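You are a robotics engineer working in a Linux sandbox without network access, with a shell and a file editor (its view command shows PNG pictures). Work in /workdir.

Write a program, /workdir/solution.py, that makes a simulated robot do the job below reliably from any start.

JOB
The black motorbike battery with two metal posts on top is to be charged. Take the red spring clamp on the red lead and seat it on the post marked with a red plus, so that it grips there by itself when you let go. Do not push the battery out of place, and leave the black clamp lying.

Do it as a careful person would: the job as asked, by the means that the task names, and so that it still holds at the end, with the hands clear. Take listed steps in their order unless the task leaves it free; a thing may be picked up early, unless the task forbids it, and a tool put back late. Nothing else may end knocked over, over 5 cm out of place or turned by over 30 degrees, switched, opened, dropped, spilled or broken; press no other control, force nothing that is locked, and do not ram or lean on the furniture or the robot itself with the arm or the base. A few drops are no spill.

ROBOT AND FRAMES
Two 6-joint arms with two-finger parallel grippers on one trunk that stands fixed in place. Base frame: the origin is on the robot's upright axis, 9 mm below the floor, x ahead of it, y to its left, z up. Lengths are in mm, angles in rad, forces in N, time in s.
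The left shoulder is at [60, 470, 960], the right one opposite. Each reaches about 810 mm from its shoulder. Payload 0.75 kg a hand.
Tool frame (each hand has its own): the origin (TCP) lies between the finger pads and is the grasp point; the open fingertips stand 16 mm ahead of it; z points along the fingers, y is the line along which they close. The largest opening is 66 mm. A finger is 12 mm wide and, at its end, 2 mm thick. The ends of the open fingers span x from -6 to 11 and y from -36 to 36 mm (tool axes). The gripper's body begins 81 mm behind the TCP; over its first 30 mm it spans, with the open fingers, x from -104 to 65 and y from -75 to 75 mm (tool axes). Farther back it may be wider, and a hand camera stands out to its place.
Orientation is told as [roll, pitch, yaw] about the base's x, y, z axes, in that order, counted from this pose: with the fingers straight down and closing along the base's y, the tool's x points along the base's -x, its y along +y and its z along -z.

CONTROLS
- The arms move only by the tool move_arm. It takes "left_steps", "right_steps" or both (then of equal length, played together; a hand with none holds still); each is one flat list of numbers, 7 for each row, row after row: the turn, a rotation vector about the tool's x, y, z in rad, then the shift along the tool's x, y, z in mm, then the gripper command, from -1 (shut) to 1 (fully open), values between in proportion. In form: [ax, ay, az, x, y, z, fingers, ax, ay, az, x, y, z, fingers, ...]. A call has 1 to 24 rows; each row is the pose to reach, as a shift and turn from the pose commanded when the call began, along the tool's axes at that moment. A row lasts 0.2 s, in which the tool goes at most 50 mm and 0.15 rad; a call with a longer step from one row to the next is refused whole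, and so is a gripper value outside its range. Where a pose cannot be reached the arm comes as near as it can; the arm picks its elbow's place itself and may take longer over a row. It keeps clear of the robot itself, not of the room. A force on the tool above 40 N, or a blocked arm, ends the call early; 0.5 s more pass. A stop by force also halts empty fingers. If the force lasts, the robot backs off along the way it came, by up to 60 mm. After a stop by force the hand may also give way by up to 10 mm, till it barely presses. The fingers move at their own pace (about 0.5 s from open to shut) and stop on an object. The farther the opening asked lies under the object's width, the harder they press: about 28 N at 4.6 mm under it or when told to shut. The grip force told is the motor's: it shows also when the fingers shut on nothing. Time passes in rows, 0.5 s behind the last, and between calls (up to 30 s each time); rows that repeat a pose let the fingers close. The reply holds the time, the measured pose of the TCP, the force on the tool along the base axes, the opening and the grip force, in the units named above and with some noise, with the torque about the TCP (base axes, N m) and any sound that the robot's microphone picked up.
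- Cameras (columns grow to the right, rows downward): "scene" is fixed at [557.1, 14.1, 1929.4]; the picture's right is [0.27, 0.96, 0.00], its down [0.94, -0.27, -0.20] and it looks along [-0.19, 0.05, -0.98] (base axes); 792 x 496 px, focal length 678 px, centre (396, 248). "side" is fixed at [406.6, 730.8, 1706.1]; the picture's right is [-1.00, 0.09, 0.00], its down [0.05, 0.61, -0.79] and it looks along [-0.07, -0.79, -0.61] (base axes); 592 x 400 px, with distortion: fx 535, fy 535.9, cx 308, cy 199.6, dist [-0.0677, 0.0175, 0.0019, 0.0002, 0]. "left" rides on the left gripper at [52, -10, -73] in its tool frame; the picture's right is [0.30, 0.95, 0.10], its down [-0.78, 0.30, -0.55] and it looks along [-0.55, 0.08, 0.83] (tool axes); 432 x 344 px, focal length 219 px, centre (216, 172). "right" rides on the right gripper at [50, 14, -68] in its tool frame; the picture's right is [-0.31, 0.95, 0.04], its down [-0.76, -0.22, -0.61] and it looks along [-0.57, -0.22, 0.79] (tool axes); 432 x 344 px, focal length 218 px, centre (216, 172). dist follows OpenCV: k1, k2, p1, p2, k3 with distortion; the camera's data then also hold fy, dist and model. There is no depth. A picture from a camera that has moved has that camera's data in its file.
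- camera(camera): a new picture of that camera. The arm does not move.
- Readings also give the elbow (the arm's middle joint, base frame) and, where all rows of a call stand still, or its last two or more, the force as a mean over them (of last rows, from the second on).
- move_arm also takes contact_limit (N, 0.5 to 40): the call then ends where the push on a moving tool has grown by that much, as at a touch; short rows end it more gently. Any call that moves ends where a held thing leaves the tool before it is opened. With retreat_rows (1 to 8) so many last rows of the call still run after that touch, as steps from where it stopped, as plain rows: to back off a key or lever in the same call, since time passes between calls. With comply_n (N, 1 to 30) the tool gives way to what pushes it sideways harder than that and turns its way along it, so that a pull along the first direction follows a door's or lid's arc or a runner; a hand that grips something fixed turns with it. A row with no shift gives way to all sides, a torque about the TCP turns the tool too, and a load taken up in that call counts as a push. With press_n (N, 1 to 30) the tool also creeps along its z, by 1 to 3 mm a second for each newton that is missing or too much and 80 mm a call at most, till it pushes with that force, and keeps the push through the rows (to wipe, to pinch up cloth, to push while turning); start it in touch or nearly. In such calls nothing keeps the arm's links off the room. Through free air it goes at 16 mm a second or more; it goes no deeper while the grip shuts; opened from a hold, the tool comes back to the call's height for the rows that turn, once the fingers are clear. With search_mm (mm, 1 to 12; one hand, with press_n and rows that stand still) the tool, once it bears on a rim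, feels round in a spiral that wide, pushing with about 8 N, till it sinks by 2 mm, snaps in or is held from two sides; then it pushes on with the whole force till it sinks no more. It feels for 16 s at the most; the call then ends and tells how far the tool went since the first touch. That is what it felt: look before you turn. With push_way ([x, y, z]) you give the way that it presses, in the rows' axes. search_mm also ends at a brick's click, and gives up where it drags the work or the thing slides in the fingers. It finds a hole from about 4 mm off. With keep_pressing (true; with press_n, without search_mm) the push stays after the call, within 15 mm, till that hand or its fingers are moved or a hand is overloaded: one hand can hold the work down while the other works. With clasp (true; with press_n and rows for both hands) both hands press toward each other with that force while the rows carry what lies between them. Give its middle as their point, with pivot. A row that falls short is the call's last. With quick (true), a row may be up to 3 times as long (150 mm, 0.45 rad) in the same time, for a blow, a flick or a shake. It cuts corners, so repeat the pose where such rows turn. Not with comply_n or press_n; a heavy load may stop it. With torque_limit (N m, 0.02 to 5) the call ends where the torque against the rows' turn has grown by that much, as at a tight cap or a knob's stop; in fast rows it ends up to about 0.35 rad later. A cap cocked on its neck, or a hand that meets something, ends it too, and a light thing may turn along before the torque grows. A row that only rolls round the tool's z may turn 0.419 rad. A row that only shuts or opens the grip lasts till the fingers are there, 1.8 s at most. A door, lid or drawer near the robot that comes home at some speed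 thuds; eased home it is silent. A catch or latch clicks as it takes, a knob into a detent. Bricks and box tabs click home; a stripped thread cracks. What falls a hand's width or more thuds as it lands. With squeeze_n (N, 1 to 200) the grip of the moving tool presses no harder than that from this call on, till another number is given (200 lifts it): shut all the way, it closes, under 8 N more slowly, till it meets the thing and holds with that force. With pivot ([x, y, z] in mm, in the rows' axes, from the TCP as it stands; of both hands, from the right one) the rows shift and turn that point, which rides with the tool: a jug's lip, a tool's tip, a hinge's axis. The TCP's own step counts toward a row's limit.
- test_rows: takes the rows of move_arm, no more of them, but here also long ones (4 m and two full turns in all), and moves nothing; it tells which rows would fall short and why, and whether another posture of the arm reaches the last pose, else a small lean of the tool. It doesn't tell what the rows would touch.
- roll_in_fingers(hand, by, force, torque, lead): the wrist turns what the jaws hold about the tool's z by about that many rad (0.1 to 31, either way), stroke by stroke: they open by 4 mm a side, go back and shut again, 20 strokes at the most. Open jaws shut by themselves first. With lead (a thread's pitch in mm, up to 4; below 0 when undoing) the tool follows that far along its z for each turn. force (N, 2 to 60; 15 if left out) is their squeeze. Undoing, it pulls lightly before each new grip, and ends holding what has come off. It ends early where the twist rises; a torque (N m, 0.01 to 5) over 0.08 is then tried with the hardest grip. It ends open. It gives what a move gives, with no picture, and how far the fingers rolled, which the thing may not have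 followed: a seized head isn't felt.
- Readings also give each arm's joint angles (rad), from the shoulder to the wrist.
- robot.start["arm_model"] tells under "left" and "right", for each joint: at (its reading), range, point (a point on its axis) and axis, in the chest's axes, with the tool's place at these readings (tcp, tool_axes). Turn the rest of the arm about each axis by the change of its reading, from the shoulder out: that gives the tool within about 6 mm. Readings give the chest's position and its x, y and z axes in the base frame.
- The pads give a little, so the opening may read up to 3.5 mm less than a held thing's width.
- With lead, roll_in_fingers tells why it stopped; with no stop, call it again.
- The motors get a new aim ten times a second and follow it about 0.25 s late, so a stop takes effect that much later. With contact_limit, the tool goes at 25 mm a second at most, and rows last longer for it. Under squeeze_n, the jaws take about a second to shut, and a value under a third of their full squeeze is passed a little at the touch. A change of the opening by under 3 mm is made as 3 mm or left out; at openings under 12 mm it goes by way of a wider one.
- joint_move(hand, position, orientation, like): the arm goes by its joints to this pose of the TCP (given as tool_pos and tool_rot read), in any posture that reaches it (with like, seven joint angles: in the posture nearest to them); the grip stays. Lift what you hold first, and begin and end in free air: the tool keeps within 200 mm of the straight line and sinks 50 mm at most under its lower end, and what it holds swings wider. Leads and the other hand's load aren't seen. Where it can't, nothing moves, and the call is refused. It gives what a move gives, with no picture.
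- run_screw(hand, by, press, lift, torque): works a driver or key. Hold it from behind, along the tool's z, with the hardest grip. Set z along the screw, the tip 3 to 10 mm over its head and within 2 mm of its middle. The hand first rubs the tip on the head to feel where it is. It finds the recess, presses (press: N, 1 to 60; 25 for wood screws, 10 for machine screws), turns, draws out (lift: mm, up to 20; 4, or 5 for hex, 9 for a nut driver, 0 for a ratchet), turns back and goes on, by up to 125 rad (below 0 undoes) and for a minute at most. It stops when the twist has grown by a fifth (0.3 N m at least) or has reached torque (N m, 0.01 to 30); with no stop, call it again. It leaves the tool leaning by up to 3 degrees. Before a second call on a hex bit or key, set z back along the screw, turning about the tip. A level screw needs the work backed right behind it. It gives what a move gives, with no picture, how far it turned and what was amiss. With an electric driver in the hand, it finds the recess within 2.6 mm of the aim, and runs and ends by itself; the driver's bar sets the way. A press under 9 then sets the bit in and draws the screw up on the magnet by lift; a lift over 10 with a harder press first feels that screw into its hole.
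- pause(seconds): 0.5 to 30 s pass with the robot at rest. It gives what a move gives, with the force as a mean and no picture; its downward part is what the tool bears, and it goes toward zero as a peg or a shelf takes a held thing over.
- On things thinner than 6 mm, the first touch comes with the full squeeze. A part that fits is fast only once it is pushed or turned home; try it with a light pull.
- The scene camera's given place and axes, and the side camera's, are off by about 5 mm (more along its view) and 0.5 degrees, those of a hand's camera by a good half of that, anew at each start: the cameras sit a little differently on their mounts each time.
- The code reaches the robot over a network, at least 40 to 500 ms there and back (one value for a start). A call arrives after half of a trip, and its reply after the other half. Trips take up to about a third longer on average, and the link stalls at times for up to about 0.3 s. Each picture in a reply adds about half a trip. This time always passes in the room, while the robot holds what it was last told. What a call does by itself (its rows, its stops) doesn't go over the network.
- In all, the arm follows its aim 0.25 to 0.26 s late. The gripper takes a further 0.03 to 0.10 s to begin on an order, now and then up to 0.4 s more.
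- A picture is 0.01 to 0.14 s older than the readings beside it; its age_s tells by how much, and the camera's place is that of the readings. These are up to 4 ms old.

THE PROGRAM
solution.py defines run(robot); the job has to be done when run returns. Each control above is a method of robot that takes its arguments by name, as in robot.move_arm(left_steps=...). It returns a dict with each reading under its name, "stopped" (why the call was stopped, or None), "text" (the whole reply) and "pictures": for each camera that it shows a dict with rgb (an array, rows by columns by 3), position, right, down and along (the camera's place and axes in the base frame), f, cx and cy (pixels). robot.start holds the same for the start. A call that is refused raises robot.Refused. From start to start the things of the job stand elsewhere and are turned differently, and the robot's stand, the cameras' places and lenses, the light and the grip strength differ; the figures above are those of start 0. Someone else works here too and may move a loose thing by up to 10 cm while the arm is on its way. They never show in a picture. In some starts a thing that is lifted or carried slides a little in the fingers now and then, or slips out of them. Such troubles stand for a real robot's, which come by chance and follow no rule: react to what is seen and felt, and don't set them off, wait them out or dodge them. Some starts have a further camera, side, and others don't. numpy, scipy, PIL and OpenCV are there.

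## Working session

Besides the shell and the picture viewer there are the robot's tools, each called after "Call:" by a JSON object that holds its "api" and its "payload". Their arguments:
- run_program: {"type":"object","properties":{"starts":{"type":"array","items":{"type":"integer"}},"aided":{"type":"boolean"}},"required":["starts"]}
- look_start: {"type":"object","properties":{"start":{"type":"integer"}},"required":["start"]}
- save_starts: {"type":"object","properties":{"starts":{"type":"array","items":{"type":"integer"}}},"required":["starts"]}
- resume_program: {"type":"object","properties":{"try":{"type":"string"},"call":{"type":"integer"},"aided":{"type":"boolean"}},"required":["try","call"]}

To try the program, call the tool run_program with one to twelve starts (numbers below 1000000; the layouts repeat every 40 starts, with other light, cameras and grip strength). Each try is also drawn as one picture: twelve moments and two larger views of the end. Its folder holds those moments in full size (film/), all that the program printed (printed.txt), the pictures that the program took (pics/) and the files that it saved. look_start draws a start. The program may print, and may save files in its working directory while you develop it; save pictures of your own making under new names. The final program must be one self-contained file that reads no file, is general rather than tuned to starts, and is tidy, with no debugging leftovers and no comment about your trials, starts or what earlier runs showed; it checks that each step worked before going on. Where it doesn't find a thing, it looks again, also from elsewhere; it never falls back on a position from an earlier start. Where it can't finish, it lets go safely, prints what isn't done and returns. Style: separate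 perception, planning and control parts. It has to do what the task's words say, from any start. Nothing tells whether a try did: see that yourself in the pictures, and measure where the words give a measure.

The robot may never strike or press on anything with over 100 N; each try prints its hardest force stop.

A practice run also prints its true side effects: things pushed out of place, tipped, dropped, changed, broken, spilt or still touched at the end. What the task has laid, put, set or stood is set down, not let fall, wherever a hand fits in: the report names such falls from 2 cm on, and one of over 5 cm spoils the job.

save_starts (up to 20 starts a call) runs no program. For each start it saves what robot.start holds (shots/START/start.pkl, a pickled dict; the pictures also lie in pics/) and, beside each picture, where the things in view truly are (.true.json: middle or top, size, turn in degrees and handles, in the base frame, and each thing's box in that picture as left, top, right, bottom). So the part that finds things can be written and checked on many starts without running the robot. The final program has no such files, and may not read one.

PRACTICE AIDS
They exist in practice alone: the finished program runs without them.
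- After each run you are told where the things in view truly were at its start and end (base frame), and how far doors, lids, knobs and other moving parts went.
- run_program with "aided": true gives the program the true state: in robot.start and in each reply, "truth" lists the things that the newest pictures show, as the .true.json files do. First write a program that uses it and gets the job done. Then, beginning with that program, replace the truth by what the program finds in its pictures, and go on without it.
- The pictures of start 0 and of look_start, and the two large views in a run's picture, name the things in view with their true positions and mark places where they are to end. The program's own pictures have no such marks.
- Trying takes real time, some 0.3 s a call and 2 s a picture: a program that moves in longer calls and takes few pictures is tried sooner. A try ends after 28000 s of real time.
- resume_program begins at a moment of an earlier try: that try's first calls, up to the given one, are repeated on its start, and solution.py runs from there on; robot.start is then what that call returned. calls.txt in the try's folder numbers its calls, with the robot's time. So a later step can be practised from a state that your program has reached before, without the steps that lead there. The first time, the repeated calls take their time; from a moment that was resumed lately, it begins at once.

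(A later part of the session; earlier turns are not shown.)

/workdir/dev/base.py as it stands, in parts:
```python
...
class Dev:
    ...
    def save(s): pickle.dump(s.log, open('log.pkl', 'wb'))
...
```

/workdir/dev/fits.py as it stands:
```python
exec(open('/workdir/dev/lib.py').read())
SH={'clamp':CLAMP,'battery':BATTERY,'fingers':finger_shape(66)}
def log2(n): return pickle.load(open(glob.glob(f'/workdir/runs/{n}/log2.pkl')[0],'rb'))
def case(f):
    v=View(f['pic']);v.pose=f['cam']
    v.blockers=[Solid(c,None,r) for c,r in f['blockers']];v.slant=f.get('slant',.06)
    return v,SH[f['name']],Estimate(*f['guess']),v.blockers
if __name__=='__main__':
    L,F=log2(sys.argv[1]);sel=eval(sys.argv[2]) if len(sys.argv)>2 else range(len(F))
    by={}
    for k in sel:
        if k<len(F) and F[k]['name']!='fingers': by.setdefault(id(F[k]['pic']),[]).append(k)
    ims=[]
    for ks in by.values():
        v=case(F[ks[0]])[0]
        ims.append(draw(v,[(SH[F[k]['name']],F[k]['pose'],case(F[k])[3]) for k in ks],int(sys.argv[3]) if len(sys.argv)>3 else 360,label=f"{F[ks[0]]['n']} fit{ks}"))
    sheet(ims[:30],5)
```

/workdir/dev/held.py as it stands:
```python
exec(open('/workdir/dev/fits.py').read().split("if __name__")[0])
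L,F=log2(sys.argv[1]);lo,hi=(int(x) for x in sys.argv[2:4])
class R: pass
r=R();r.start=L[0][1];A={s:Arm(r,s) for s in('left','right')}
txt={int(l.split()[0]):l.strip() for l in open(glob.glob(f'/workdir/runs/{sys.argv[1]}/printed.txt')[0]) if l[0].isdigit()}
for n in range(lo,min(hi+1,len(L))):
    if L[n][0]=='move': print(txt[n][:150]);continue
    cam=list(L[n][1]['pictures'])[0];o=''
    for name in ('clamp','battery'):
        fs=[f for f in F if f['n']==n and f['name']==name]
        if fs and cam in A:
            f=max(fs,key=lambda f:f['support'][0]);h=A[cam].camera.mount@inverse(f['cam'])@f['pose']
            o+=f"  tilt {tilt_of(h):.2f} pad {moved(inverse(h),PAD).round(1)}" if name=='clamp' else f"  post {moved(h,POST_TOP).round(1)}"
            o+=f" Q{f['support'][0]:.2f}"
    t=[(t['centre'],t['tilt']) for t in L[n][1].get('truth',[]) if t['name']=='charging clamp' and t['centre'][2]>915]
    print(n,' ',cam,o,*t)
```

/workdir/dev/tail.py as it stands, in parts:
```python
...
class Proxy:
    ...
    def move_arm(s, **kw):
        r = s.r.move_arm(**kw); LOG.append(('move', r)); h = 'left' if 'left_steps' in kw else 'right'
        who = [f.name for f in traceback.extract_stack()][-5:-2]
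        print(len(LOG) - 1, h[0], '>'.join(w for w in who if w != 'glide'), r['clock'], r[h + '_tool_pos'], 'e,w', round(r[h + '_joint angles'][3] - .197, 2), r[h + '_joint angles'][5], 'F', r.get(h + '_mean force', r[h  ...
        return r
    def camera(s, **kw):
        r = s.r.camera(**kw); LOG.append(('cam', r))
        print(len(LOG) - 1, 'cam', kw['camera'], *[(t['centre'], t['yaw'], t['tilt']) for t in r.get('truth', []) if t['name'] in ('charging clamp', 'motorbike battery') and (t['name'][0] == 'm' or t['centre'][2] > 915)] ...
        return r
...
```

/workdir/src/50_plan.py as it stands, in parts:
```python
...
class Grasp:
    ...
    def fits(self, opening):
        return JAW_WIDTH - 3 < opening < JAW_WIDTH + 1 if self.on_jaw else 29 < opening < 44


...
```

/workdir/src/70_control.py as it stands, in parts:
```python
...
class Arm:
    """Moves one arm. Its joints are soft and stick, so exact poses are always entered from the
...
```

```bash
cd /workdir && cat src/30_fit.py src/35_find.py
```

```text
# ==================================================================================================
# Perception
# ==================================================================================================

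FAIR, CONVINCING = 0.5, 0.6  # qualities of a fit


class View:
    """A picture with its camera's lens and pose, the angle by which that pose may be off, the
    parts known to stand in the way and, for a hand's camera, the tool's pose."""

    def __init__(self, picture):
        axes = np.array([picture['right'], picture['down'], picture['along']]).T
        self.pose = pose(turn(turn_vector(axes)), picture['position'])
        self.rgb = np.asarray(picture['rgb'], np.float32)
        self.size = np.array(self.rgb.shape[1::-1])
        self.focal = np.array([picture['f'], picture.get('fy', picture['f'])])
        self.centre = np.array([picture['cx'], picture['cy']]) - 0.5
        self.distortion = picture.get('dist', np.zeros(5))
        self.slant, self.blockers, self.tool = 0.02, [], None

    def distort(self, flat):
        k1, k2, p1, p2, k3 = self.distortion
        x, y = np.moveaxis(np.clip(flat, -1.5, 1.5), -1, 0)
        r2 = x * x + y * y
        radial = r2 * (k1 + r2 * (k2 + r2 * k3))
        return flat + np.stack([x * radial + 2 * p1 * x * y + p2 * (r2 + 2 * x * x),
                                y * radial + 2 * p2 * x * y + p1 * (r2 + 2 * y * y)], axis=-1)

    def depth(self, points):
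        return (points - self.pose[:3, 3]) @ self.pose[:3, 2]

    def project(self, points):
        local = moved(inverse(self.pose), points)
        flat = local[..., :2] / np.maximum(local[..., 2:], 1e-3)
        return self.distort(flat) * self.focal + self.centre

    def shows(self, points, margin=3):
        pixels = self.project(points)
        seen = np.all((pixels >= margin) & (pixels <= self.size - 1 - margin), axis=-1)
        seen &= self.depth(points) > 15
        for blocker in self.blockers:
            seen &= ~blocker.hides(self.pose[:3, 3], points)
        return seen

    def tint(self, colour):
        """How red or how blue each pixel is, from about 0 to 1."""
        r, g, b = cv2.split(cv2.GaussianBlur(self.rgb, (0, 0), 0.7))
        if colour == 'red':
            return (r - np.maximum(g, b) - np.maximum(g - b, 0)) / (r + 25)
        return (b - np.maximum(r, 0.8 * g)) / (b + 25)


def sample(image, pixels):
    return cv2.remap(image, pixels.astype(np.float32), None, cv2.INTER_LINEAR,
                     borderMode=cv2.BORDER_REPLICATE)


@dataclass
class Estimate:
    """A pose, its covariance (shift, then turn, in the thing's axes) and how well a picture
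    bore it out, from 0 to 1."""
    pose: np.ndarray
    covariance: np.ndarray
    quality: float = 0.0

    def placed(self, where):
        return Estimate(where @ self.pose, self.covariance, self.quality)

    def loosened(self, shift, angle, frame):
        """The estimate after an unknown small shift and turn of a frame that carries it."""
        local = inverse(self.pose) @ frame
        axes, lever = local[:3, :3], np.cross(np.eye(3), local[:3, 3])
        carry = np.block([[axes, lever @ axes], [0 * axes, axes]])
        return Estimate(self.pose, self.covariance + carry @ spread(shift, angle) @ carry.T)

    def regions(self):
        """Narrower estimates that together cover the likely places."""
        steps = np.linalg.cholesky(self.covariance).T[:3]
        return [Estimate(nudged(self.pose, step), self.covariance / 5)
                for step in (np.zeros(6), *steps, *-steps)]


def spread(shift, angle):
    return np.diag(np.concatenate([np.ones(3) * shift, np.ones(3) * angle]) ** 2)


def nudged(where, step):
    return where @ pose(turn(step[3:]), step[:3])


class Outline:
    """Points along the edges that a view should show of a shape at a given pose."""

    def __init__(self, view, shape, where):
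        pieces = [self.trace(view, part, shape, where) for part in shape]
        points, normals = (np.concatenate(column) for column in zip(*pieces))
        parts = np.repeat(shape, [len(piece[0]) for piece in pieces])
        places = moved(where, points)
        keep = view.shows(places)
        points, self.normals, parts = points[keep], normals[keep], parts[keep]
        self.pixels, self.tangents = view.project(places[keep]), self.normals[:, ::-1] * [1, -1]
        self.pixels_per_mm = view.focal[0] / view.depth(places[keep])
        self.finishes = np.array([part.finish for part in parts])
        self.weights = np.array([finish.weight for finish in self.finishes])
        self.step_out = np.array([finish.step_out for finish in self.finishes], np.float32)
        self.any_change = np.array([finish.any_change for finish in self.finishes], np.float32)
        self.motion = np.stack([view.project(moved(nudged(where, step), points)) - self.pixels
                                for step in np.eye(6) * 1e-4], axis=-1) / 1e-4

    @staticmethod
    def trace(view, part, shape, where, spacing=3.0):
        """A part's edge points that stand out from the other parts, and their normals in view."""
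        eye = moved(inverse(where), view.pose[:3, 3])
        edges = part.visible_edges(eye)
        sights = unit(edges - eye)
        counts = (norm(sights[:, 1] - sights[:, 0]) * view.focal[0] / spacing + 0.3).astype(int)
        first, last = edges.repeat(counts, axis=0).swapaxes(0, 1)
        share = np.concatenate([np.zeros(0), *[(np.arange(n) + 0.8) / (n + 0.6) for n in counts]])
        share /= share + (1 - share) * norm(last - eye) / norm(first - eye)
        along = last - first
        points = first + along * share[:, None]
        inward = unit(part.corners.mean(axis=0) - points)
        here, ahead, inside = (view.project(moved(where, points + 0.01 * step))
                               for step in (0, unit(along), inward))
        normals = unit((ahead - here)[:, ::-1] * [1, -1])
        normals *= np.where(np.sum(normals * (inside - here), axis=1) > 0, -1, 1)[:, None]
        lost = np.zeros(len(points), bool)
        for other in shape:
            if other is not part:
                beyond = 10 if other.finish is part.finish else 1
                lost |= other.hides(eye, eye + beyond * (points - eye))
        return points[~lost], normals[~lost]

    def contrast(self, change):
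        """How strongly colour changes across the outline (..., point, rgb) look like its edge."""
        return np.maximum(np.einsum('...i,...i', change, self.step_out),
                          norm(change) * self.any_change)

    def measure(self, view, reach):
        """For each point, how far out the picture's edge lies (px), and whether there is one."""
        offsets = np.arange(-np.ceil(reach) - 1, np.ceil(reach) + 1.1, 0.5)
        across = self.pixels + offsets[:, None, None] * self.normals
        profile = sum(sample(view.rgb, across + k * self.tangents) for k in (-1, 0, 1)) / 3
        contrast, offsets = self.contrast(profile[2:] - profile[:-2]), offsets[2:-2]
        before, middle, after = contrast[:-2], contrast[1:-1], contrast[2:]
        merit = np.sqrt(middle) * np.exp(-0.7 * (offsets[:, None] / reach) ** 2)
        merit *= (middle >= before) & (middle > after) & (middle > 4)
        best = merit.argmax(axis=0), np.arange(len(self.pixels))
        bend = np.maximum(2 * middle[best] - before[best] - after[best], 1e-6)
        fraction = np.clip((after[best] - before[best]) / (2 * bend), -0.5, 0.5)
        return offsets[best[0]] + 0.5 * fraction, merit[best] > 0

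    def quality(self, view, agrees):
        """From 0 to 1: how far the finishes in view have their edges and their colours."""
        step = self.normals * np.clip(1.5 * self.pixels_per_mm, 1, 2)[:, None]
        edges, colours = [], []
        for finish in set(self.finishes):
            own = self.finishes == finish
            if own.sum() >= 6:
                edges.append(agrees[own].mean())
                if finish.colour:
                    tint = view.tint(finish.colour)
                    inside, outside = sample(tint, self.pixels + [-step, 2 * step])
                    colours.append(np.mean(((inside > 0.1) & (outside < 0.6 * inside))[own]))
        if not edges:
            return 0.0
        return (np.mean(edges) + min(colours or edges)) / 2


def search_pose(view, shape, guess, count=200):
    """The pose within a guess's spread whose outline lies best on the picture's edges, found by
    differential evolution on an ever sharper picture. Change along an edge counts as clutter."""
    random = np.random.default_rng(0)
    root = np.linalg.cholesky(guess.covariance)
    steps, leader = 1.3 * random.standard_normal((10 * count, 6)), np.zeros(6)
    for blur in (3, 2.2, 1.6, 1.2, 0.9):
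        outline = Outline(view, shape, nudged(guess.pose, root @ leader))
        if len(outline.pixels) < 10:
            break
        soft = cv2.GaussianBlur(view.rgb, (0, 0), blur)

        def score(steps):
            pixels = outline.pixels + np.tensordot(steps - leader, outline.motion @ root, (1, 2))
            across, along = (sample(soft, pixels + blur * way) - sample(soft, pixels - blur * way)
                             for way in (outline.normals, outline.tangents))
            contrast = outline.contrast(across)
            merit = contrast / (contrast + 15 + 4 * norm(along)) @ outline.weights
            return merit - (0.3 + 0.005 * outline.weights.sum()) * norm(steps) ** 2

        scores = score(steps)
        order = np.argsort(-scores)[:count]
        steps, scores = steps[order], scores[order]
        for _ in range(10):
            one, other = steps[random.integers(count, size=(2, count))]
            good = steps[random.choice(np.argsort(-scores)[:count // 6], count)]
            young = steps + random.uniform(0.4, 0.9, (count, 1)) * (good - steps + one - other)
            young_scores = score(young)
            better = young_scores > scores
            steps[better], scores[better] = young[better], young_scores[better]
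        leader = steps[scores.argmax()].copy()
    return nudged(guess.pose, root @ leader)


def fit_pose(view, shape, guess, region=None):
    """Refine a guess by laying the shape's outline on the picture's edges. The search covers the
    guess's whole spread, or else the given region of it."""
    where = search_pose(view, shape, region or guess)
    prior = np.linalg.inv(guess.covariance)
    for reach in (3, 3, 2.5, 2, 2, 1.5, 1.5):
        outline = Outline(view, shape, where)
        if len(outline.pixels) < 10:
            return Estimate(guess.pose, guess.covariance)
        offsets, found = outline.measure(view, reach)
        slopes = np.einsum('pi,pij->pj', outline.normals, outline.motion)
        change = inverse(guess.pose) @ where
        pull = prior @ np.concatenate([change[:3, 3], turn_vector(change)])
        step = np.zeros(6)
        for _ in range(4):
            misfit = (offsets - slopes @ step) / (0.3 * reach)
            weights = found * outline.weights / (1 + misfit ** 2)
            information = prior + (slopes.T * weights) @ slopes
            step = np.linalg.solve(information, slopes.T @ (weights * offsets) - pull)
        where = nudged(where, step)
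    agrees = found & (np.abs(offsets - slopes @ step) < 1.0)
    return Estimate(where, np.linalg.inv(information), outline.quality(view, agrees))


def colour_matches(view, shape, resting, plane, radius, count=3, cell=2.5):
    """Poses on a frame's xy plane at which the shape's red and blue parts suit the view."""
    steps = np.arange(-radius, radius, cell)
    places = moved(plane, np.dstack(np.meshgrid(steps, steps, 0)))
    pixels, seen = view.project(places), view.shows(places)
    tints = {colour: np.clip(sample(view.tint(colour), pixels), 0, 0.5) * seen
             for colour in {part.finish.colour for part in shape} - {None}}
    steps = np.arange(-40, 41) * cell
    window = np.dstack(np.meshgrid(steps, steps, 0))
    turns = [turn(Z * yaw) @ resting for yaw in np.arange(48) * np.pi / 24]
    best, best_turn = np.zeros(seen.shape), np.zeros(seen.shape, int)
    for index, axes in enumerate(turns):
        scores = []
        for colour, tint in tints.items():
            away = np.min([part.distance(window @ axes) for part in shape
                           if part.finish.colour == colour], axis=0)
            inside, around = away < 1.5, (away > 3) & (away < 12)
            scores.append(cv2.filter2D(tint, -1, inside / inside.sum() - around / around.sum(),
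                                       borderType=cv2.BORDER_CONSTANT))
        score = np.min(scores, axis=0)
        best_turn[score > best] = index
        best = np.maximum(best, score)
    matches = []
    least = max(0.05, 0.6 * best.max())
    while len(matches) < count and best.max() > least:
        peak = np.unravel_index(best.argmax(), best.shape)
        matches.append(pose(plane[:3, :3] @ turns[best_turn[peak]], places[peak]))
        best[norm(places - places[peak]) < 40] = 0
    return matches


def best_fit(view, shape, guesses, least=CONVINCING, regions=(None,)):
    """The best of the fits that begin at these guesses, or None where none is good enough."""
    fits = [fit_pose(view, shape, guess, region) for guess in guesses for region in regions]
    best = max(fits, key=lambda fit: fit.quality)
    return best if best.quality > least else None


def find(view, shape, resting, expected, radius):
    """Look for a thing at its expected pose and, resting on the same plane, within a radius."""
    guesses = [Estimate(expected, spread(8, 0.04)).loosened(0, view.slant, view.pose)]
    for where in colour_matches(view, shape, resting, expected @ pose(resting.T), radius):
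        eye = moved(inverse(where), view.pose[:3, 3])
        sight = np.append(eye, 0 * X) * (0.01 + 1.3 * view.slant)
        tilt = view.slant + (0.04 if shape is CLAMP else 0)
        guesses.append(Estimate(where, spread(2.5, (tilt, tilt, 0.06)) + np.outer(sight, sight)))
    return best_fit(view, shape, guesses)


def stands_on_lead(view, battery):
    """Whether the red lead vanishes under the battery, short of its far corner."""
    bench = far_corner(battery) + grid(np.arange(-60, 10, 2), np.arange(-130, 131, 2), [2])
    near, hidden = (Solid(corners_of(BATTERY, battery), None, margin).hides(view.pose[:3, 3], bench)
                    for margin in (10.0, 2.0))
    red = sample(view.tint('red'), view.project(bench[None]))[0] > 0.25
    return np.sum(red & near & ~hidden & view.shows(bench)) > 5


class HandCamera:
    """A hand's camera. How it sits on its bracket is taken from the look of the open fingers."""

    def __init__(self, robot, arm):
        self.robot, self.arm = robot, arm
        view = View(robot.start['pictures'][arm.side])
        self.given_mount = self.mount = inverse(arm.tool) @ view.pose
        self.trust, self.half_height = 0.5, view.centre[1] / view.focal[1]
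        self.calibrate(view, arm.tool)

    def calibrate(self, view, tool):
        fingers = fit_pose(view, finger_shape(self.arm.opening), Estimate(tool, spread(3, 0.005)))
        if fingers.quality > self.trust:
            self.trust, self.mount = fingers.quality, inverse(fingers.pose) @ view.pose

    @property
    def outermost_sight(self):
        """In tool axes, the line of sight that passes the pads as widely as the picture reaches."""
        upper_border = self.mount[:3, :3] @ (Y + self.half_height * Z)
        return unit(np.cross(upper_border, np.cross(X, PAD - self.mount[:3, 3])))

    def look(self):
        view = take_view(self.robot, self.arm.side)
        view.tool = view.pose @ inverse(self.given_mount)
        if self.trust < 0.9 and self.arm.opening > FULL_OPENING - 3:
            self.calibrate(view, view.tool)
        view.pose, view.slant = view.tool @ self.mount, 0.06
        view.blockers = placed(finger_shape(self.arm.opening, 0.5), view.tool)
        return view


def take_view(robot, camera):
    return View(robot.camera(camera=camera)['pictures'][camera])


def pinched(tool, held, slide, play):
    """A guess at a held clamp's pose. The shut fingers centre it and square it up but for some
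    play, while it may have pivoted between them and slid, most of all up or down."""
    along = unit(held[:3, 2] * (1, 0, 1))
    across = np.sign(held[1, 1]) * Y
    where = pose(np.array([np.cross(across, along), across, along]).T, held[:3, 3] * (1, 0, 1))
    upright = pose(turn(Y * np.arctan2(tool[2, 0], tool[2, 2])), PAD)
    guess = Estimate(where, spread((0.01, 20 * play, 0.01), play))
    return guess.loosened((slide / 5, 0, slide), slide / 30 * Y, upright).placed(tool)


def find_held(view, held, slide, play):
    """Look for the clamp between the fingers: near its last pose, else far slid or pivoted."""
    likely = pinched(view.tool, held, slide, play)
    slid = pinched(view.tool, held, 4 * slide, play)
    swung = [pinched(view.tool, pivoted(held, angle), 5, play) for angle in np.arange(-2, 1, 0.25)]
    return best_fit(view, CLAMP, [likely]) or best_fit(view, CLAMP, [likely, slid, *swung], FAIR)


class Track:
    """A thing at rest, followed through a hand's views. The arm's readings drift against the
    room as it moves, so the thing's pose is kept as the latest readings would have it."""

    def __init__(self, shape, estimate, tool):
        self.shape, self.estimate, self.tool = shape, estimate, tool

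    @property
    def pose(self):
        return self.estimate.pose

    def update(self, view):
        """Take in a new view; tells whether it showed the thing."""
        way, swing = apart(self.tool, view.tool)
        guess = self.estimate.loosened(0.8 + 0.06 * way + 5 * swing,
                                       0.008 + 0.0001 * way + 0.05 * swing, view.tool)
        fit = (best_fit(view, self.shape, [guess])
               or best_fit(view, self.shape, [guess], regions=guess.regions()))
        self.estimate, self.tool = fit or guess, view.tool
        return fit is not None
```

```bash
cd /workdir && export OMP_NUM_THREADS=1 OPENBLAS_NUM_THREADS=1; grep -n "Setback\|snap" runs/035_start29/printed.txt | cut -c1-160; grep -c . runs/035_start29/printed.txt; grep "push_on" runs/035_start29/printed.txt | head -3 | cut -c1-100
```

```text
148:Setback: the clamp has shifted too far between the fingers.
250:137 r push_on>press 306.5 [524.9, -714.6, 1020.8] e,w 1.52 1.19 F [-10.08, 9.43, 19.27] gap 21.0  snap
261
33 r push_on>settle 61.8 [520.7, -712.5, 1033.8] e,w 1.76 0.803 F [2.5, -0.2, 6.3] gap 21.0  
34 r push_on>press 64.5 [521.1, -713.5, 1028.0] e,w 1.77 0.803 F [-3.83, 2.17, 12.47] gap 21.0  
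35 r push_on>press 66.9 [521.3, -713.7, 1027.6] e,w 1.77 0.805 F [-4.2, 3.05, 19.8] gap 21.0  
```

```bash
cd /workdir && export OMP_NUM_THREADS=1 OPENBLAS_NUM_THREADS=1; python dev/held.py 035_start29 26 80 | cut -c1-140; echo ...; python dev/held.py 035_start29 126 140 | cut -c1-140
```

```text
26   right   tilt 0.23 pad [ 2.4 -0.1 10. ] Q0.81  post [17.4  2.2 28.7] Q0.92 ([534.0, -727.0, 1076.0], 16)
27 r line_up>settle 50.4 [521.8, -716.9, 1051.1] e,w 1.67 0.7 F [2.0, -1.7, 5.4] gap 21.0
28   right   tilt 0.23 pad [ 2.4 -0.1  9.7] Q0.79  post [30.4  2.2 18.6] Q0.75 ([536.0, -727.0, 1085.0], 6)
29 r line_up>settle 54.3 [519.2, -716.2, 1051.5] e,w 1.74 0.775 F [2.5, -1.3, 6.3] gap 21.0
30   right   tilt 0.24 pad [ 2.4 -0.1  9.8] Q0.79  post [33.5  4.2 18.9] Q0.83 ([528.0, -729.0, 1088.0], 3)
31 r line_up>settle 58.3 [521.3, -713.1, 1052.4] e,w 1.73 0.789 F [3.4, -0.2, 5.0] gap 21.0
32   right   tilt 0.24 pad [ 2.4 -0.1  9.8] Q0.80  post [34.8  0.6 16.9] Q0.84 ([531.0, -726.0, 1089.0], 3)
33 r push_on>settle 61.8 [520.7, -712.5, 1033.8] e,w 1.76 0.803 F [2.5, -0.2, 6.3] gap 21.0
34 r push_on>press 64.5 [521.1, -713.5, 1028.0] e,w 1.77 0.803 F [-3.83, 2.17, 12.47] gap 21.0
35 r push_on>press 66.9 [521.3, -713.7, 1027.6] e,w 1.77 0.805 F [-4.2, 3.05, 19.8] gap 21.0
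36 r push_on>press 69.3 [521.2, -714.0, 1027.3] e,w 1.77 0.801 F [-2.06, 1.75, 28.01] gap 21.0
37 r push_on>press 71.5 [521.6, -714.2, 1025.2] e,w 1.77 0.789 F [-2.28, 1.4, 33.4] gap 21.0
38 r push_on>press 73.1 [521.6, -714.2, 1025.1] e,w 1.77 0.789 F [-2.37, 1.26, 36.82] gap 21.0
39 r push_on>press 78.0 [521.0, -713.5, 1026.5] e,w 1.77 0.805 F [0.64, 0.22, 4.57] gap 21.0
40 r line_up>settle 81.6 [521.9, -711.2, 1048.0] e,w 1.66 0.742 F [2.2, -2.2, 5.9] gap 21.0
41   right   tilt 0.25 pad [ 2.2 -0.1  7.5] Q0.78  post [27.5 -4.1 18. ] Q0.94 ([536.0, -721.0, 1084.0], 5)
42 r line_up>settle 85.5 [520.2, -717.0, 1051.6] e,w 1.73 0.768 F [3.3, -1.3, 4.7] gap 21.0
43   right   tilt 0.20 pad [ 2.4 -0.1 11.2] Q0.82  post [33.5  4.3 18.7] Q0.83 ([531.0, -729.0, 1086.0], 2)
44 r line_up>settle 89.5 [520.4, -713.1, 1051.4] e,w 1.75 0.824 F [3.5, -0.5, 6.3] gap 21.0
45   right   tilt 0.20 pad [ 2.4 -0.  11.3] Q0.79  post [34.6  1.6 16.9] Q0.85 ([529.0, -726.0, 1087.0], 3)
46 r push_on>settle 93.0 [519.7, -711.7, 1034.8] e,w 1.78 0.836 F [2.6, -1.4, 6.1] gap 21.0
47 r push_on>settle 96.2 [517.8, -710.3, 1035.4] e,w 1.79 0.846 F [2.6, -1.2, 5.7] gap 21.0
48 r push_on>settle 99.5 [517.9, -711.7, 1035.0] e,w 1.79 0.84 F [3.2, -1.1, 5.3] gap 21.0
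49 r push_on>press 102.1 [518.1, -712.3, 1028.9] e,w 1.79 0.846 F [-2.13, 1.46, 13.54] gap 21.0
50 r push_on>press 104.5 [518.6, -712.8, 1028.5] e,w 1.79 0.841 F [-4.18, 3.54, 18.79] gap 21.0
51 r push_on>press 106.9 [518.9, -713.1, 1028.0] e,w 1.79 0.838 F [-2.66, 0.33, 29.68] gap 21.0
52 r push_on>press 108.9 [519.2, -713.5, 1026.1] e,w 1.79 0.826 F [-4.51, 2.33, 32.73] gap 21.0
53 r push_on>press 110.5 [519.2, -713.5, 1025.6] e,w 1.79 0.822 F [-0.64, -0.83, 35.35] gap 21.0
54 r push_on>press 115.2 [518.2, -712.6, 1026.8] e,w 1.79 0.836 F [0.43, 0.2, 3.23] gap 21.0
55 r line_up>settle 118.8 [520.0, -710.8, 1047.7] e,w 1.67 0.749 F [2.2, -1.6, 5.4] gap 21.0
56   right   tilt 0.21 pad [ 1.8 -0.1  8.4] Q0.77  post [26.7 -4.5 19.9] Q0.94 ([535.0, -721.0, 1083.0], 7)
57 r line_up>settle 122.7 [523.2, -715.8, 1051.4] e,w 1.74 0.785 F [3.1, -0.8, 5.3] gap 21.0
58   right   tilt 0.21 pad [ 1.8 -0.1  8.6] Q0.78  post [34.5  4.1 14.9] Q0.84 ([532.0, -729.0, 1089.0], 3)
59 r line_up>settle 126.7 [522.1, -712.2, 1052.1] e,w 1.73 0.824 F [2.8, -1.0, 5.7] gap 21.0
60   right   tilt 0.21 pad [ 1.8 -0.1  8.6] Q0.79  post [35.2  0.3 15.7] Q0.84 ([531.0, -726.0, 1090.0], 3)
61 r push_on>settle 130.2 [525.0, -712.3, 1032.9] e,w 1.75 0.831 F [3.8, -1.1, 6.0] gap 21.0
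62 r push_on>press 132.8 [524.3, -713.1, 1027.5] e,w 1.76 0.841 F [2.37, -0.5, 12.79] gap 21.0
63 r push_on>press 135.2 [524.4, -713.7, 1026.1] e,w 1.76 0.84 F [0.87, -1.59, 21.64] gap 21.0
64 r push_on>press 137.7 [525.0, -713.8, 1025.4] e,w 1.76 0.836 F [1.77, 0.05, 27.6] gap 21.0
65 r push_on>press 139.9 [524.9, -714.2, 1023.5] e,w 1.76 0.827 F [-0.47, 1.04, 34.47] gap 21.0
66 r push_on>press 144.7 [524.0, -713.0, 1024.1] e,w 1.77 0.838 F [5.24, -2.51, 3.75] gap 21.0
67 r line_up>settle 148.3 [521.5, -710.7, 1046.1] e,w 1.67 0.754 F [1.9, -1.9, 5.1] gap 21.0
68   right   tilt 0.21 pad [ 1.4 -0.1  5.7] Q0.78  post [26.  -4.5 17.8] Q0.95 ([536.0, -721.0, 1084.0], 6)
69 r line_up>settle 152.3 [521.5, -716.0, 1051.6] e,w 1.74 0.792 F [3.4, -0.4, 5.6] gap 21.0
70   right   tilt 0.22 pad [ 1.5 -0.1  6. ] Q0.80  post [34.4  3.8 16.6] Q0.88 ([530.0, -729.0, 1092.0], 3)
71 r line_up>settle 156.3 [522.1, -712.8, 1052.7] e,w 1.73 0.819 F [2.5, 0.8, 5.4] gap 21.0
72   right   tilt 0.22 pad [ 1.5 -0.1  6. ] Q0.75  post [35.9  0.3 15.8] Q0.82 ([531.0, -726.0, 1094.0], 3)
73 r push_on>settle 159.6 [521.9, -715.3, 1028.7] e,w 1.76 0.833 F [2.4, 1.0, 3.2] gap 21.0
74 r push_on>press 162.2 [522.2, -714.8, 1024.9] e,w 1.76 0.838 F [2.87, -1.49, 14.11] gap 21.0
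75 r push_on>press 164.7 [522.4, -714.5, 1023.3] e,w 1.76 0.838 F [-1.15, 1.73, 18.41] gap 21.0
76 r push_on>press 167.1 [522.4, -714.8, 1022.5] e,w 1.76 0.834 F [-3.87, 6.39, 25.97] gap 21.0
77 r push_on>press 169.3 [521.9, -714.9, 1012.7] e,w 1.77 0.819 F [0.77, 0.33, 30.82] gap 20.8
78 r push_on>press 174.2 [521.0, -713.6, 1014.5] e,w 1.77 0.843 F [-0.9, 3.67, -2.33] gap 20.8
79 r line_up>settle 178.0 [521.9, -710.0, 1048.8] e,w 1.66 0.75 F [1.1, -0.5, 5.7] gap 20.8
80   right   tilt 0.26 pad [ 3.2 -0.1 -4.5] Q0.83 ([537.0, -719.0, 1097.0], 5)
...
126   right   tilt 0.17 pad [-1.7  0.1  8. ] Q0.77  post [ 21.2 -22.3 102.4] Q0.95 ([491.0, -720.0, 1131.0], 32)
127 r line_up>settle 285.8 [482.2, -741.1, 1046.9] e,w 1.35 1.157 F [1.6, -2.4, 5.3] gap 21.0
128   right   tilt 0.17 pad [-1.6  0.2  7.8] Q0.76  post [-1.7  4.  62. ] Q0.86 ([505.0, -739.0, 1082.0], 22)
129 r line_up>settle 289.9 [520.7, -723.8, 1040.8] e,w 1.35 1.082 F [2.0, -1.6, 4.8] gap 21.0
130   right   tilt 0.18 pad [-1.5  0.2  8.1] Q0.75  post [17.9  2.7 22.7] Q0.91 ([540.0, -724.0, 1077.0], 18)
131 r line_up>settle 293.9 [525.8, -719.7, 1045.1] e,w 1.42 1.091 F [1.5, -1.4, 4.7] gap 21.0
132   right   tilt 0.17 pad [-1.5  0.   7.5] Q0.73  post [27.9  2.7 15.9] Q0.90 ([540.0, -724.0, 1085.0], 8)
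133 r line_up>settle 297.9 [524.2, -717.9, 1050.4] e,w 1.47 1.199 F [1.7, -2.7, 5.1] gap 21.0
134   right   tilt 0.17 pad [-1.4  0.1  7.4] Q0.83  post [37.   3.1 13.2] Q0.85 ([531.0, -728.0, 1093.0], 4)
135 r push_on>settle 301.4 [523.9, -714.9, 1027.9] e,w 1.52 1.19 F [0.2, 0.4, 2.7] gap 21.0
136 r push_on>press 304.0 [524.6, -714.9, 1022.0] e,w 1.52 1.192 F [-6.54, 7.98, 11.36] gap 21.0
137 r push_on>press 306.5 [524.9, -714.6, 1020.8] e,w 1.52 1.19 F [-10.08, 9.43, 19.27] gap 21.0  snap
138 r push_on>press 309.7 [524.7, -713.8, 1021.6] e,w 1.52 1.192 F [-7.4, 6.36, 3.75] gap 21.0
139 r release>let_go>set_opening 311.5 [524.8, -713.9, 1021.3] e,w 1.52 1.192 F [-6.01, 6.16, 2.78] gap 65.7
140 r release>let_go 314.1 [463.6, -742.6, 1038.1] e,w 1.56 1.337 F [10.0, -13.7, -3.6] gap 65.7
```

```bash
cd /workdir && sed -n 34,40p runs/035_start29/calls.txt | cut -c1-150; cat > solution.py <<'E'
import numpy as np
def show(robot, tag):
    r = robot.camera(camera='scene')
    print(tag, [(t['name'][:7], t['centre'], t['yaw'], t['tilt']) for t in r['truth'] if t['name'] in ('charging clamp', 'motorbike battery') and (t['name'][0]=='m' or t['centre'][2] > 915)])
    return r
def run(robot):
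    r = show(robot, 'start')
    for t in r['truth']:
        if t['name'] in ('charging clamp', 'motorbike battery'): print(t)
    robot.camera(camera='right')
    pivot = [13, 0, 13]
    def go(ax):
        r = robot.move_arm(right_steps=[*(np.array(ax)/2), 0,0,0,-1, *ax,0,0,0,-1, *ax,0,0,0,-1, *ax,0,0,0,-1], pivot=pivot)
        print(ax, r['right_tool_pos'], r['right_tool_rot'], r.get('right_mean force'), r['right_moment'], r['stopped'], r.get('heard'))
        show(robot, '   ')
        return 'snap' in str(r.get('heard'))
    for ax in ([0,0,.05],[0,0,.05],[0,0,-.1],[0,0,-.05],[0,0,-.05],[0,0,.1],[0,.05,0],[0,.05,0],[0,-.1,0],[0,-.05,0],[0,-.05,0],[0,.1,0]):
        if go([float(a) for a in ax]): break
    robot.camera(camera='right')
E
```

```text
34 64.5 s move_arm
35 66.9 s move_arm
36 69.3 s move_arm
37 71.5 s move_arm
38 73.1 s move_arm
39 78.0 s move_arm
40 81.6 s move_arm
```

Call:
{"api": "resume_program", "payload": {"try": "035_start29", "call": 36, "aided": true}}

```text
start 29: the program ran to its end; ended at 96 s after 27 calls; force stops 0; side effects: bike battery is still touched; picture: runs/036_start29/film.png
truly, at the start (base frame, mm): charging clamp middle [532.0, -422.0, 891.0], turned -129.0 degrees; motorbike battery middle [514.0, -673.0, 954.0], turned -64.0 degrees
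truly, at the end (base frame, mm): charging clamp middle [527.0, -729.0, 1065.0], turned -90.0 degrees; motorbike battery middle [514.0, -673.0, 954.0], turned -65.0 degrees; red charging lead middle [612.0, -644.0, 972.0]; tool pack charger switch middle [550.0, -840.0, 941.0], turned to 0.0 degrees (shut 0.0, open 90.0); battery pack middle [400.0, -839.0, 910.0], turned -96.0 degrees; charger mode dial middle [723.0, -624.0, 969.0], turned to 0.0 degrees (shut 0.0, open 90.0); battery pack middle [311.0, -733.0, 910.0], turned -125.0 degrees; battery charger switch middle [769.0, -568.0, 941.0], turned to 0.0 degrees (shut 0.0, open 90.0); electrics bench first drawer middle [586.0, -530.0, 765.0], slid to 58.9 (shut 0.0, open 440.0); clean spark plug middle [254.0, -939.0, 893.0], turned 8.0 degrees; electrics bench second drawer middle [605.0, -545.0, 659.0], slid to 32.8 (shut 0.0, open 440.0); charging clamp middle [607.0, -328.0, 891.0], turned -129.0 degrees
truly, parts that move: charger mode dial turns from 0 (shut) to 90 (open) degrees: 0 at the start, 0 to 0 on the way, 0 at the end; electrics bench first drawer slides from 0 (shut) to 440 (open) mm: 58.9 at the start, 58.9 to 58.9 on the way, 58.9 at the end; battery charger switch turns from 0 (shut) to 90 (open) degrees: 0 at the start, 0 to 0 on the way, 0 at the end; electrics bench second drawer slides from 0 (shut) to 440 (open) mm: 32.8 at the start, 32.8 to 32.8 on the way, 32.8 at the end; tool pack charger switch turns from 0 (shut) to 90 (open) degrees: 0 at the start, 0 to 0 on the way, 0 at the end; electrics bench third drawer slides from 0 (shut) to 440 (open) mm: 0 at the start, 0 to 0 on the way, 0 at the end; spark plug tester hood turns from 0 (shut) to 100 (open) degrees: -0 at the start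, -0 to -0 on the way, -0 at the end; spark plug tester switch turns from 0 (shut) to 90 (open) degrees: 0 at the start, 0 to 0 on the way, 0 at the end
0.08, -0.56, 0.66] None None
    [('chargin', [530.0, -727.0, 1065.0], -90.0, 4), ('motorbi', [514.0, -673.0, 954.0], -64.0, 3)]
[0.0, 0.0, 0.05] [521.3, -715.1, 1027.0] [0.465, -1.309, -0.447] [-6.97, 7.23, 26.51] [-0.01, -0.6, 0.32] None None
    [('chargin', [529.0, -730.0, 1065.0], -91.0, 7), ('motorbi', [514.0, -673.0, 954.0], -64.0, 3)]
[0.0, 0.0, -0.1] [521.4, -714.1, 1026.7] [0.103, -1.334, -0.073] [-3.2, 1.45, 28.08] [0.23, -0.57, 0.41] None None
    [('chargin', [530.0, -726.0, 1065.0], -90.0, 3), ('motorbi', [514.0, -673.0, 954.0], -64.0, 3)]
[0.0, 0.0, -0.05] [521.6, -713.8, 1026.4] [-0.024, -1.335, 0.058] [-0.55, -1.88, 29.65] [0.45, -0.42, 0.15] None None
    [('chargin', [530.0, -726.0, 1065.0], -90.0, 3), ('motorbi', [514.0, -673.0, 954.0], -64.0, 3)]
[0.0, 0.0, -0.05] [521.8, -713.4, 1026.2] [-0.229, -1.33, 0.267] [-1.42, -0.15, 30.91] [0.26, -0.14, 0.19] None None
    [('chargin', [530.0, -725.0, 1065.0], -89.0, 3), ('motorbi', [514.0, -673.0, 954.0], -64.0, 3)]
[0.0, 0.0, 0.1] [521.5, -713.9, 1026.1] [0.061, -1.334, -0.032] [-3.28, 3.21, 27.34] [0.08, -0.51, 0.3] None None
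    [('chargin', [530.0, -726.0, 1065.0], -90.0, 3), ('motorbi', [514.0, -673.0, 954.0], -64.0, 3)]
[0.0, 0.05, 0.0] [520.8, -714.6, 1018.1] [0.122, -1.267, -0.092] [-8.14, 6.67, 21.3] [0.25, -0.7, 0.33] None None
    [('chargin', [530.0, -726.0, 1065.0], -90.0, 3), ('motorbi', [514.0, -673.0, 954.0], -64.0, 3)]
[0.0, 0.05, 0.0] [521.0, -715.4, 1014.7] [0.119, -1.215, -0.093] [-8.12, 3.33, 20.5] [0.35, -0.69, 0.43] None None
    [('chargin', [530.0, -726.0, 1065.0], -90.0, 3), ('motorbi', [514.0, -673.0, 954.0], -64.0, 3)]
[0.0, -0.1, 0.0] [521.3, -713.8, 1013.9] [0.094, -1.297, -0.059] [-1.56, 1.89, 24.47] [-0.05, 0.17, -0.2] None None
    [('chargin', [527.0, -726.0, 1065.0], -90.0, 7), ('motorbi', [514.0, -673.0, 954.0], -64.0, 3)]
[0.0, -0.05, 0.0] [521.3, -712.8, 1013.8] [0.122, -1.353, -0.091] [4.02, 0.8, 24.43] [-0.11, 0.3, -0.19] None None
    [('chargin', [524.0, -726.0, 1065.0], -90.0, 10), ('motorbi', [514.0, -673.0, 954.0], -64.0, 3)]
[0.0, -0.05, 0.0] [519.7, -713.4, 1014.2] [0.325, -1.398, -0.299] [4.1, -1.49, 28.28] [0.56, 1.54, 0.39] None None
    [('chargin', [520.0, -729.0, 1066.0], -91.0, 13), ('motorbi', [513.0, -673.0, 954.0], -65.0, 3)]
[0.0, 0.1, 0.0] [519.9, -714.8, 1012.7] [0.167, -1.312, -0.136] [-6.02, 3.42, 18.92] [0.19, -0.71, 0.4] None None
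    [('chargin', [527.0, -729.0, 1065.0], -90.0, 5), ('motorbi', [514.0, -673.0, 954.0], -65.0, 3)]
```

```bash
cd /workdir && head -6 runs/036_start29/printed.txt | cut -c1-400; ls runs/036_start29/pics | tail -32 | grep -i "right.*png"; cat runs/036_start29/calls.txt | head -3
```

```text
start [('chargin', [530.0, -726.0, 1065.0], -90.0, 3), ('motorbi', [514.0, -673.0, 954.0], -64.0, 3)]
{'name': 'charging clamp', 'centre': [530.0, -726.0, 1065.0], 'size': [48.0, 18.0, 86.0], 'yaw': -90.0, 'tilt': 3, 'foot_top_z': [1021.0, 1109.0]}
{'name': 'motorbike battery', 'centre': [514.0, -673.0, 954.0], 'size': [150.0, 87.0, 136.0], 'yaw': -64.0, 'tilt': 3, 'foot_top_z': [884.0, 1024.0]}
{'name': 'charging clamp', 'centre': [607.0, -328.0, 891.0], 'size': [48.0, 18.0, 86.0], 'yaw': -129.0, 'tilt': 94, 'foot_top_z': [879.0, 903.0]}
[0.0, 0.0, 0.05] [521.4, -714.3, 1026.9] [0.232, -1.33, -0.208] [-2.41, 0.11, 28.99] [-0.08, -0.56, 0.66] None None
    [('chargin', [530.0, -727.0, 1065.0], -90.0, 4), ('motorbi', [514.0, -673.0, 954.0], -64.0, 3)]
049_right.png
074_right.png
1 3.1 s move_arm
2 3.4 s camera
3 5.3 s camera
```

```bash
cd /workdir && python -c "
from PIL import Image
a=Image.open('runs/036_start29/pics/049_right.png');b=Image.open('runs/036_start29/pics/074_right.png')
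c=Image.new('RGB',(a.width*2,a.height));c.paste(a,(0,0));c.paste(b,(a.width,0));c=c.resize((c.width*2,c.height*2),Image.LANCZOS);c.save('/tmp/a.png')"; grep -h "truly\|charging clamp" runs/035_start29/*.txt | tail -2 | cut -c1-300; tail -12 runs/035_start29/printed.txt | cut -c1-200; ls runs/035_start29
```

```text
137 r push_on>press 306.5 [524.9, -714.6, 1020.8] e,w 1.52 1.19 F [-10.08, 9.43, 19.27] gap 21.0  snap
138 r push_on>press 309.7 [524.7, -713.8, 1021.6] e,w 1.52 1.192 F [-7.4, 6.36, 3.75] gap 21.0  
139 r release>let_go>set_opening 311.5 [524.8, -713.9, 1021.3] e,w 1.52 1.192 F [-6.01, 6.16, 2.78] gap 65.7  
140 r release>let_go 314.1 [463.6, -742.6, 1038.1] e,w 1.56 1.337 F [10.0, -13.7, -3.6] gap 65.7  
141 cam right ([531.0, -725.0, 1065.0], -69.0, 3) ([514.0, -673.0, 954.0], -64.0, 3)
      fit112 fingers [ 462.6 -737.9 1037.4] d [0.8 4.7 1.1] [ 0.2 -0.1 -0.3] Q 0.68
      fit113 clamp [ 530.1 -710.5 1007. ] d [-1.5 -0.5 -3. ] [0.7 1.7 1.7] Q 0.83
142 r park>travel 321.8 [348.0, -471.1, 1177.1] e,w 1.4 1.613 F [0.7, -1.4, -8.7] gap 65.7  
143 r park>travel 323.6 [322.0, -470.0, 1203.3] e,w 1.37 1.656 F [2.09, -1.02, -7.07] gap 65.7  
The red clamp grips the plus post.
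cpu 27.058532721
                                                                                                                                                                                                        
calls.txt
film
film.png
log2.pkl
pics
printed.txt
solution.py
```

View /tmp/a.png

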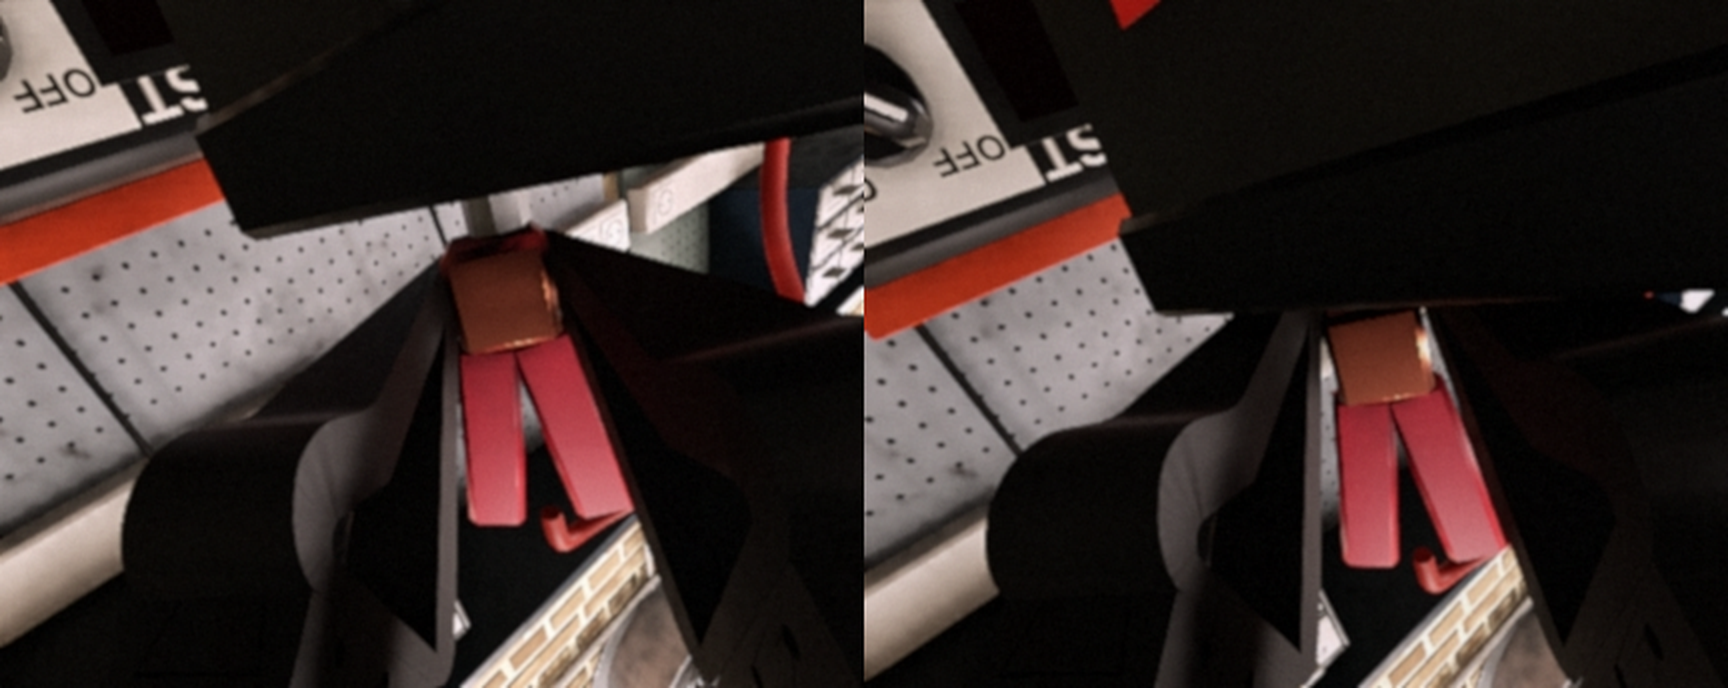

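```bash
cd /workdir && cat > dev/snaps.py <<'E'
import re,glob,sys,ast,numpy as np
for d in sorted(glob.glob('/workdir/runs/*')):
    try: L=open(d+'/printed.txt').read().splitlines()
    except: continue
    last=None;bat=None;out=[];cur=None
    for l in L:
        m=re.match(r'\d+ cam \w+ (.*)',l)
        if m:
            ts=[ast.literal_eval(x) for x in re.findall(r'\(\[.*?\)',m.group(1))]
            for t in ts:
                if len(t)<3: continue
                if t[0][2]>1000: last=t
                elif t[2]<10: bat=t
        if 'push_on>press' in l:
            f=ast.literal_eval(re.search(r'F (\[.*?\])',l).group(1))
            if cur is None: cur=dict(f=0,snap=False,last=last,bat=bat,n=0)
            if not cur['snap']:
                cur['n']+=1
                if f[2]>cur['f']: cur['f']=f[2]
                if 'snap' in l: cur['snap']=True
        elif cur and l[:1].isdigit():
            c=cur;cur=None
            s=('S' if c['snap'] else 'x')+f"{c['f']:.0f}"
            if c['last'] and c['bat']: s+=f"/y{(c['last'][1]-c['bat'][1]+90)%180-90:.0f}/t{c['bat'][2]}"
            out.append(s)
    if out: print(d[14:].replace('start',''),*out,end=' | ')
E
python dev/snaps.py
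```

```text
018_0 S28/y13/t3 x4/y12/t3 | 018_18 S18/y40/t0 x5/y40/t0 | 018_2 x34/y54/t0 x4/y54/t0 x35/y56/t0 x3/y55/t0 S20/y55/t0 x4/y55/t0 | 019_1 x36/y-14/t0 x3/y-14/t0 x35/y-14/t0 x1/y-15/t0 x35/y-15/t0 x4/y-15/t0 x34/y-15/t0 x3/y-14/t0 x35/y-14/t0 x0/y-15/t0 x37/y-14/t0 x6/y-15/t0 x37/y-15/t0 x4/y-15/t0 x34/y-15/t0 x7/y-17/t0 S19/y-15/t0 x2/y-15/t0 | 019_10 S18/y59/t0 x3/y59/t0 | 019_11 S19/y-2/t0 x2/y-3/t0 | 019_13 x36/y83/t0 x0/y82/t0 | 019_17 S24/y21/t0 x6/y21/t0 | 019_19 x37/y-9/t4 x5/y-10/t3 x36/y-10/t4 x3/y-11/t3 S21/y-10/t4 x4/y-11/t4 | 019_6 S20/y-50/t0 x5/y-50/t0 | 020_1 S23/y-14/t0 x7/y-15/t0 | 020_13 x32/y84/t3 x8/y84/t3 x33/y84/t3 x4/y85/t3 x33/y85/t3 x4/y85/t3 x33/y85/t3 x5/y85/t3 S22/y85/t3 x5/y85/t3 | 020_17 x33/y20/t0 x5/y21/t0 S33/y20/t0 x6/y20/t0 | 020_4 S22/y46/t0 x7/y44/t0 | 020_6 S9/y-89/t0 x2/y88/t0 | 020_8 x35/y-29/t0 x6/y-30/t0 x34/y-29/t0 x5/y-30/t0 x33/y-29/t0 x3/y-30/t0 x35/y-29/t0 x3/y-30/t0 S19/y-29/t0 x3/y-30/t0 | 021_12 S35/y-55/t0 x3/y-55/t0 | 021_15 S21/y20/t2 x4/y20/t2 | 021_16 S21/y-15/t0 x5/y-14/t0 | 021_43 S18/y79/t0 x5/y79/t0 | 021_45 S23/y25/t2 x4/y25/t2 | 021_54 S19/y68/t0 x5/y68/t0 | 021_9 x35/y-6/t3 x4/y-6/t2 x36/y-7/t3 x2/y-7/t2 x35/y-7/t3 S5/y-6/t2 | 022_15 S21/y30/t2 x3/y31/t1 | 022_40 S26/y12/t3 x4/y11/t3 | 022_41 S16/y-15/t0 x5/y-15/t0 | 022_42 S18/y60/t0 x4/y60/t0 | 022_45 S19/y30/t2 x6/y30/t2 | 022_47 x33/y15/t0 x4/y16/t0 x36/y15/t0 x4/y15/t0 x36/y15/t0 x5/y15/t0 x35/y15/t0 x5/y15/t0 x35/y16/t0 x3/y16/t0 S21/y-1/t0 x5/y-1/t0 | 022_49 S19/y-8/t3 x4/y-8/t3 | 022_55 S20/y35/t2 x4/y36/t2 | 024_1 S23/y55/t0 x5/y55/t0 | 024_82 S29/y-90/t0 x5/y-90/t0 | 024_83 x34/y89/t0 x5/y89/t0 S20/y89/t0 x3/y89/t0 | 024_84 S21/y75/t0 x5/y75/t0 | 024_94 S22/y-90/t0 x6/y-90/t0 | 025_130 S19 | 025_138 S20 | 025_20 S19 | 025_21 S16 | 025_22 S20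 | 025_93 S20 | 032_133 S13/y86/t0 | 033_102 S21/y15/t0 | 033_22 S20/y16/t0 | 033_53 S21/y85/t0 | 033_62 S24/y14/t2 | 035_29 x37/y-25/t3 x35/y-25/t3 x34/y-24/t3 x31/y-24/t3 S19/y-5/t3 | 
```

```bash
cd /workdir && ls dev keep; python - <<'E'
import pickle,sys
sys.argv=['x']
exec(open('/workdir/dev/fits.py').read().split("if __name__")[0])
L,F=log2('035_start29')
print([k for k in L[33][1]], list(L[33][1]['pictures']))
class R: pass
r=R();r.start=L[0][1];a=Arm(r,'right');k=a.kinematics;print(k.shoulder,k.upper,k.fore,k.palm)
E
```

```text
dev:
an1.py
an2.py
b1.py
b2.py
base.py
cal_b.py
cal_b2.py
cal_b3.py
cal_b4.py
cal_c.py
cal_c2.py
cal_c3.py
cal_f.py
cal_f2.py
e1.py
e2.py
e3.py
e4.py
e5.py
e6.py
e7.py
e8.py
ed.py
err.py
ev.py
ev2.py
ev3.py
fits.py
full.py
gold.pkl
gold.py
gold2.pkl
gold2.py
hand_m.py
held.py
kin.py
lib.py
model.py
mont.py
one.py
parts.py
qual.py
refit.py
seat.py
snaps.py
sum.py
sum.sh
t_cover.py
t_dq.py
t_facet.py
t_find.py
t_find2.py
t_find3.py
t_flip.py
t_held.py
t_mount.py
t_plan.py
t_plan2.py
t_plan3.py
t_prior.py
t_push.py
t_seed.py
t_slack.py
tail.py
top.py

keep:
src_034
['stopped', 'text', 'clock', 'left_tool_pos', 'left_tool_rot', 'left_force', 'left_moment', 'left_finger_gap', 'left_grip_force', 'left_joint angles', 'left_elbow', 'right_tool_pos', 'right_tool_rot', 'right_force', 'right_moment', 'right_finger_gap', 'right_grip_force', 'right_joint angles', 'right_elbow', "right joints allow a turn about the tool's z of", 'chest position', 'chest axes', 'truth', 'pictures'] []
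[  60.  -470.   959.8] 305.835560391528 299.9973499882957 199.7086628065994
```

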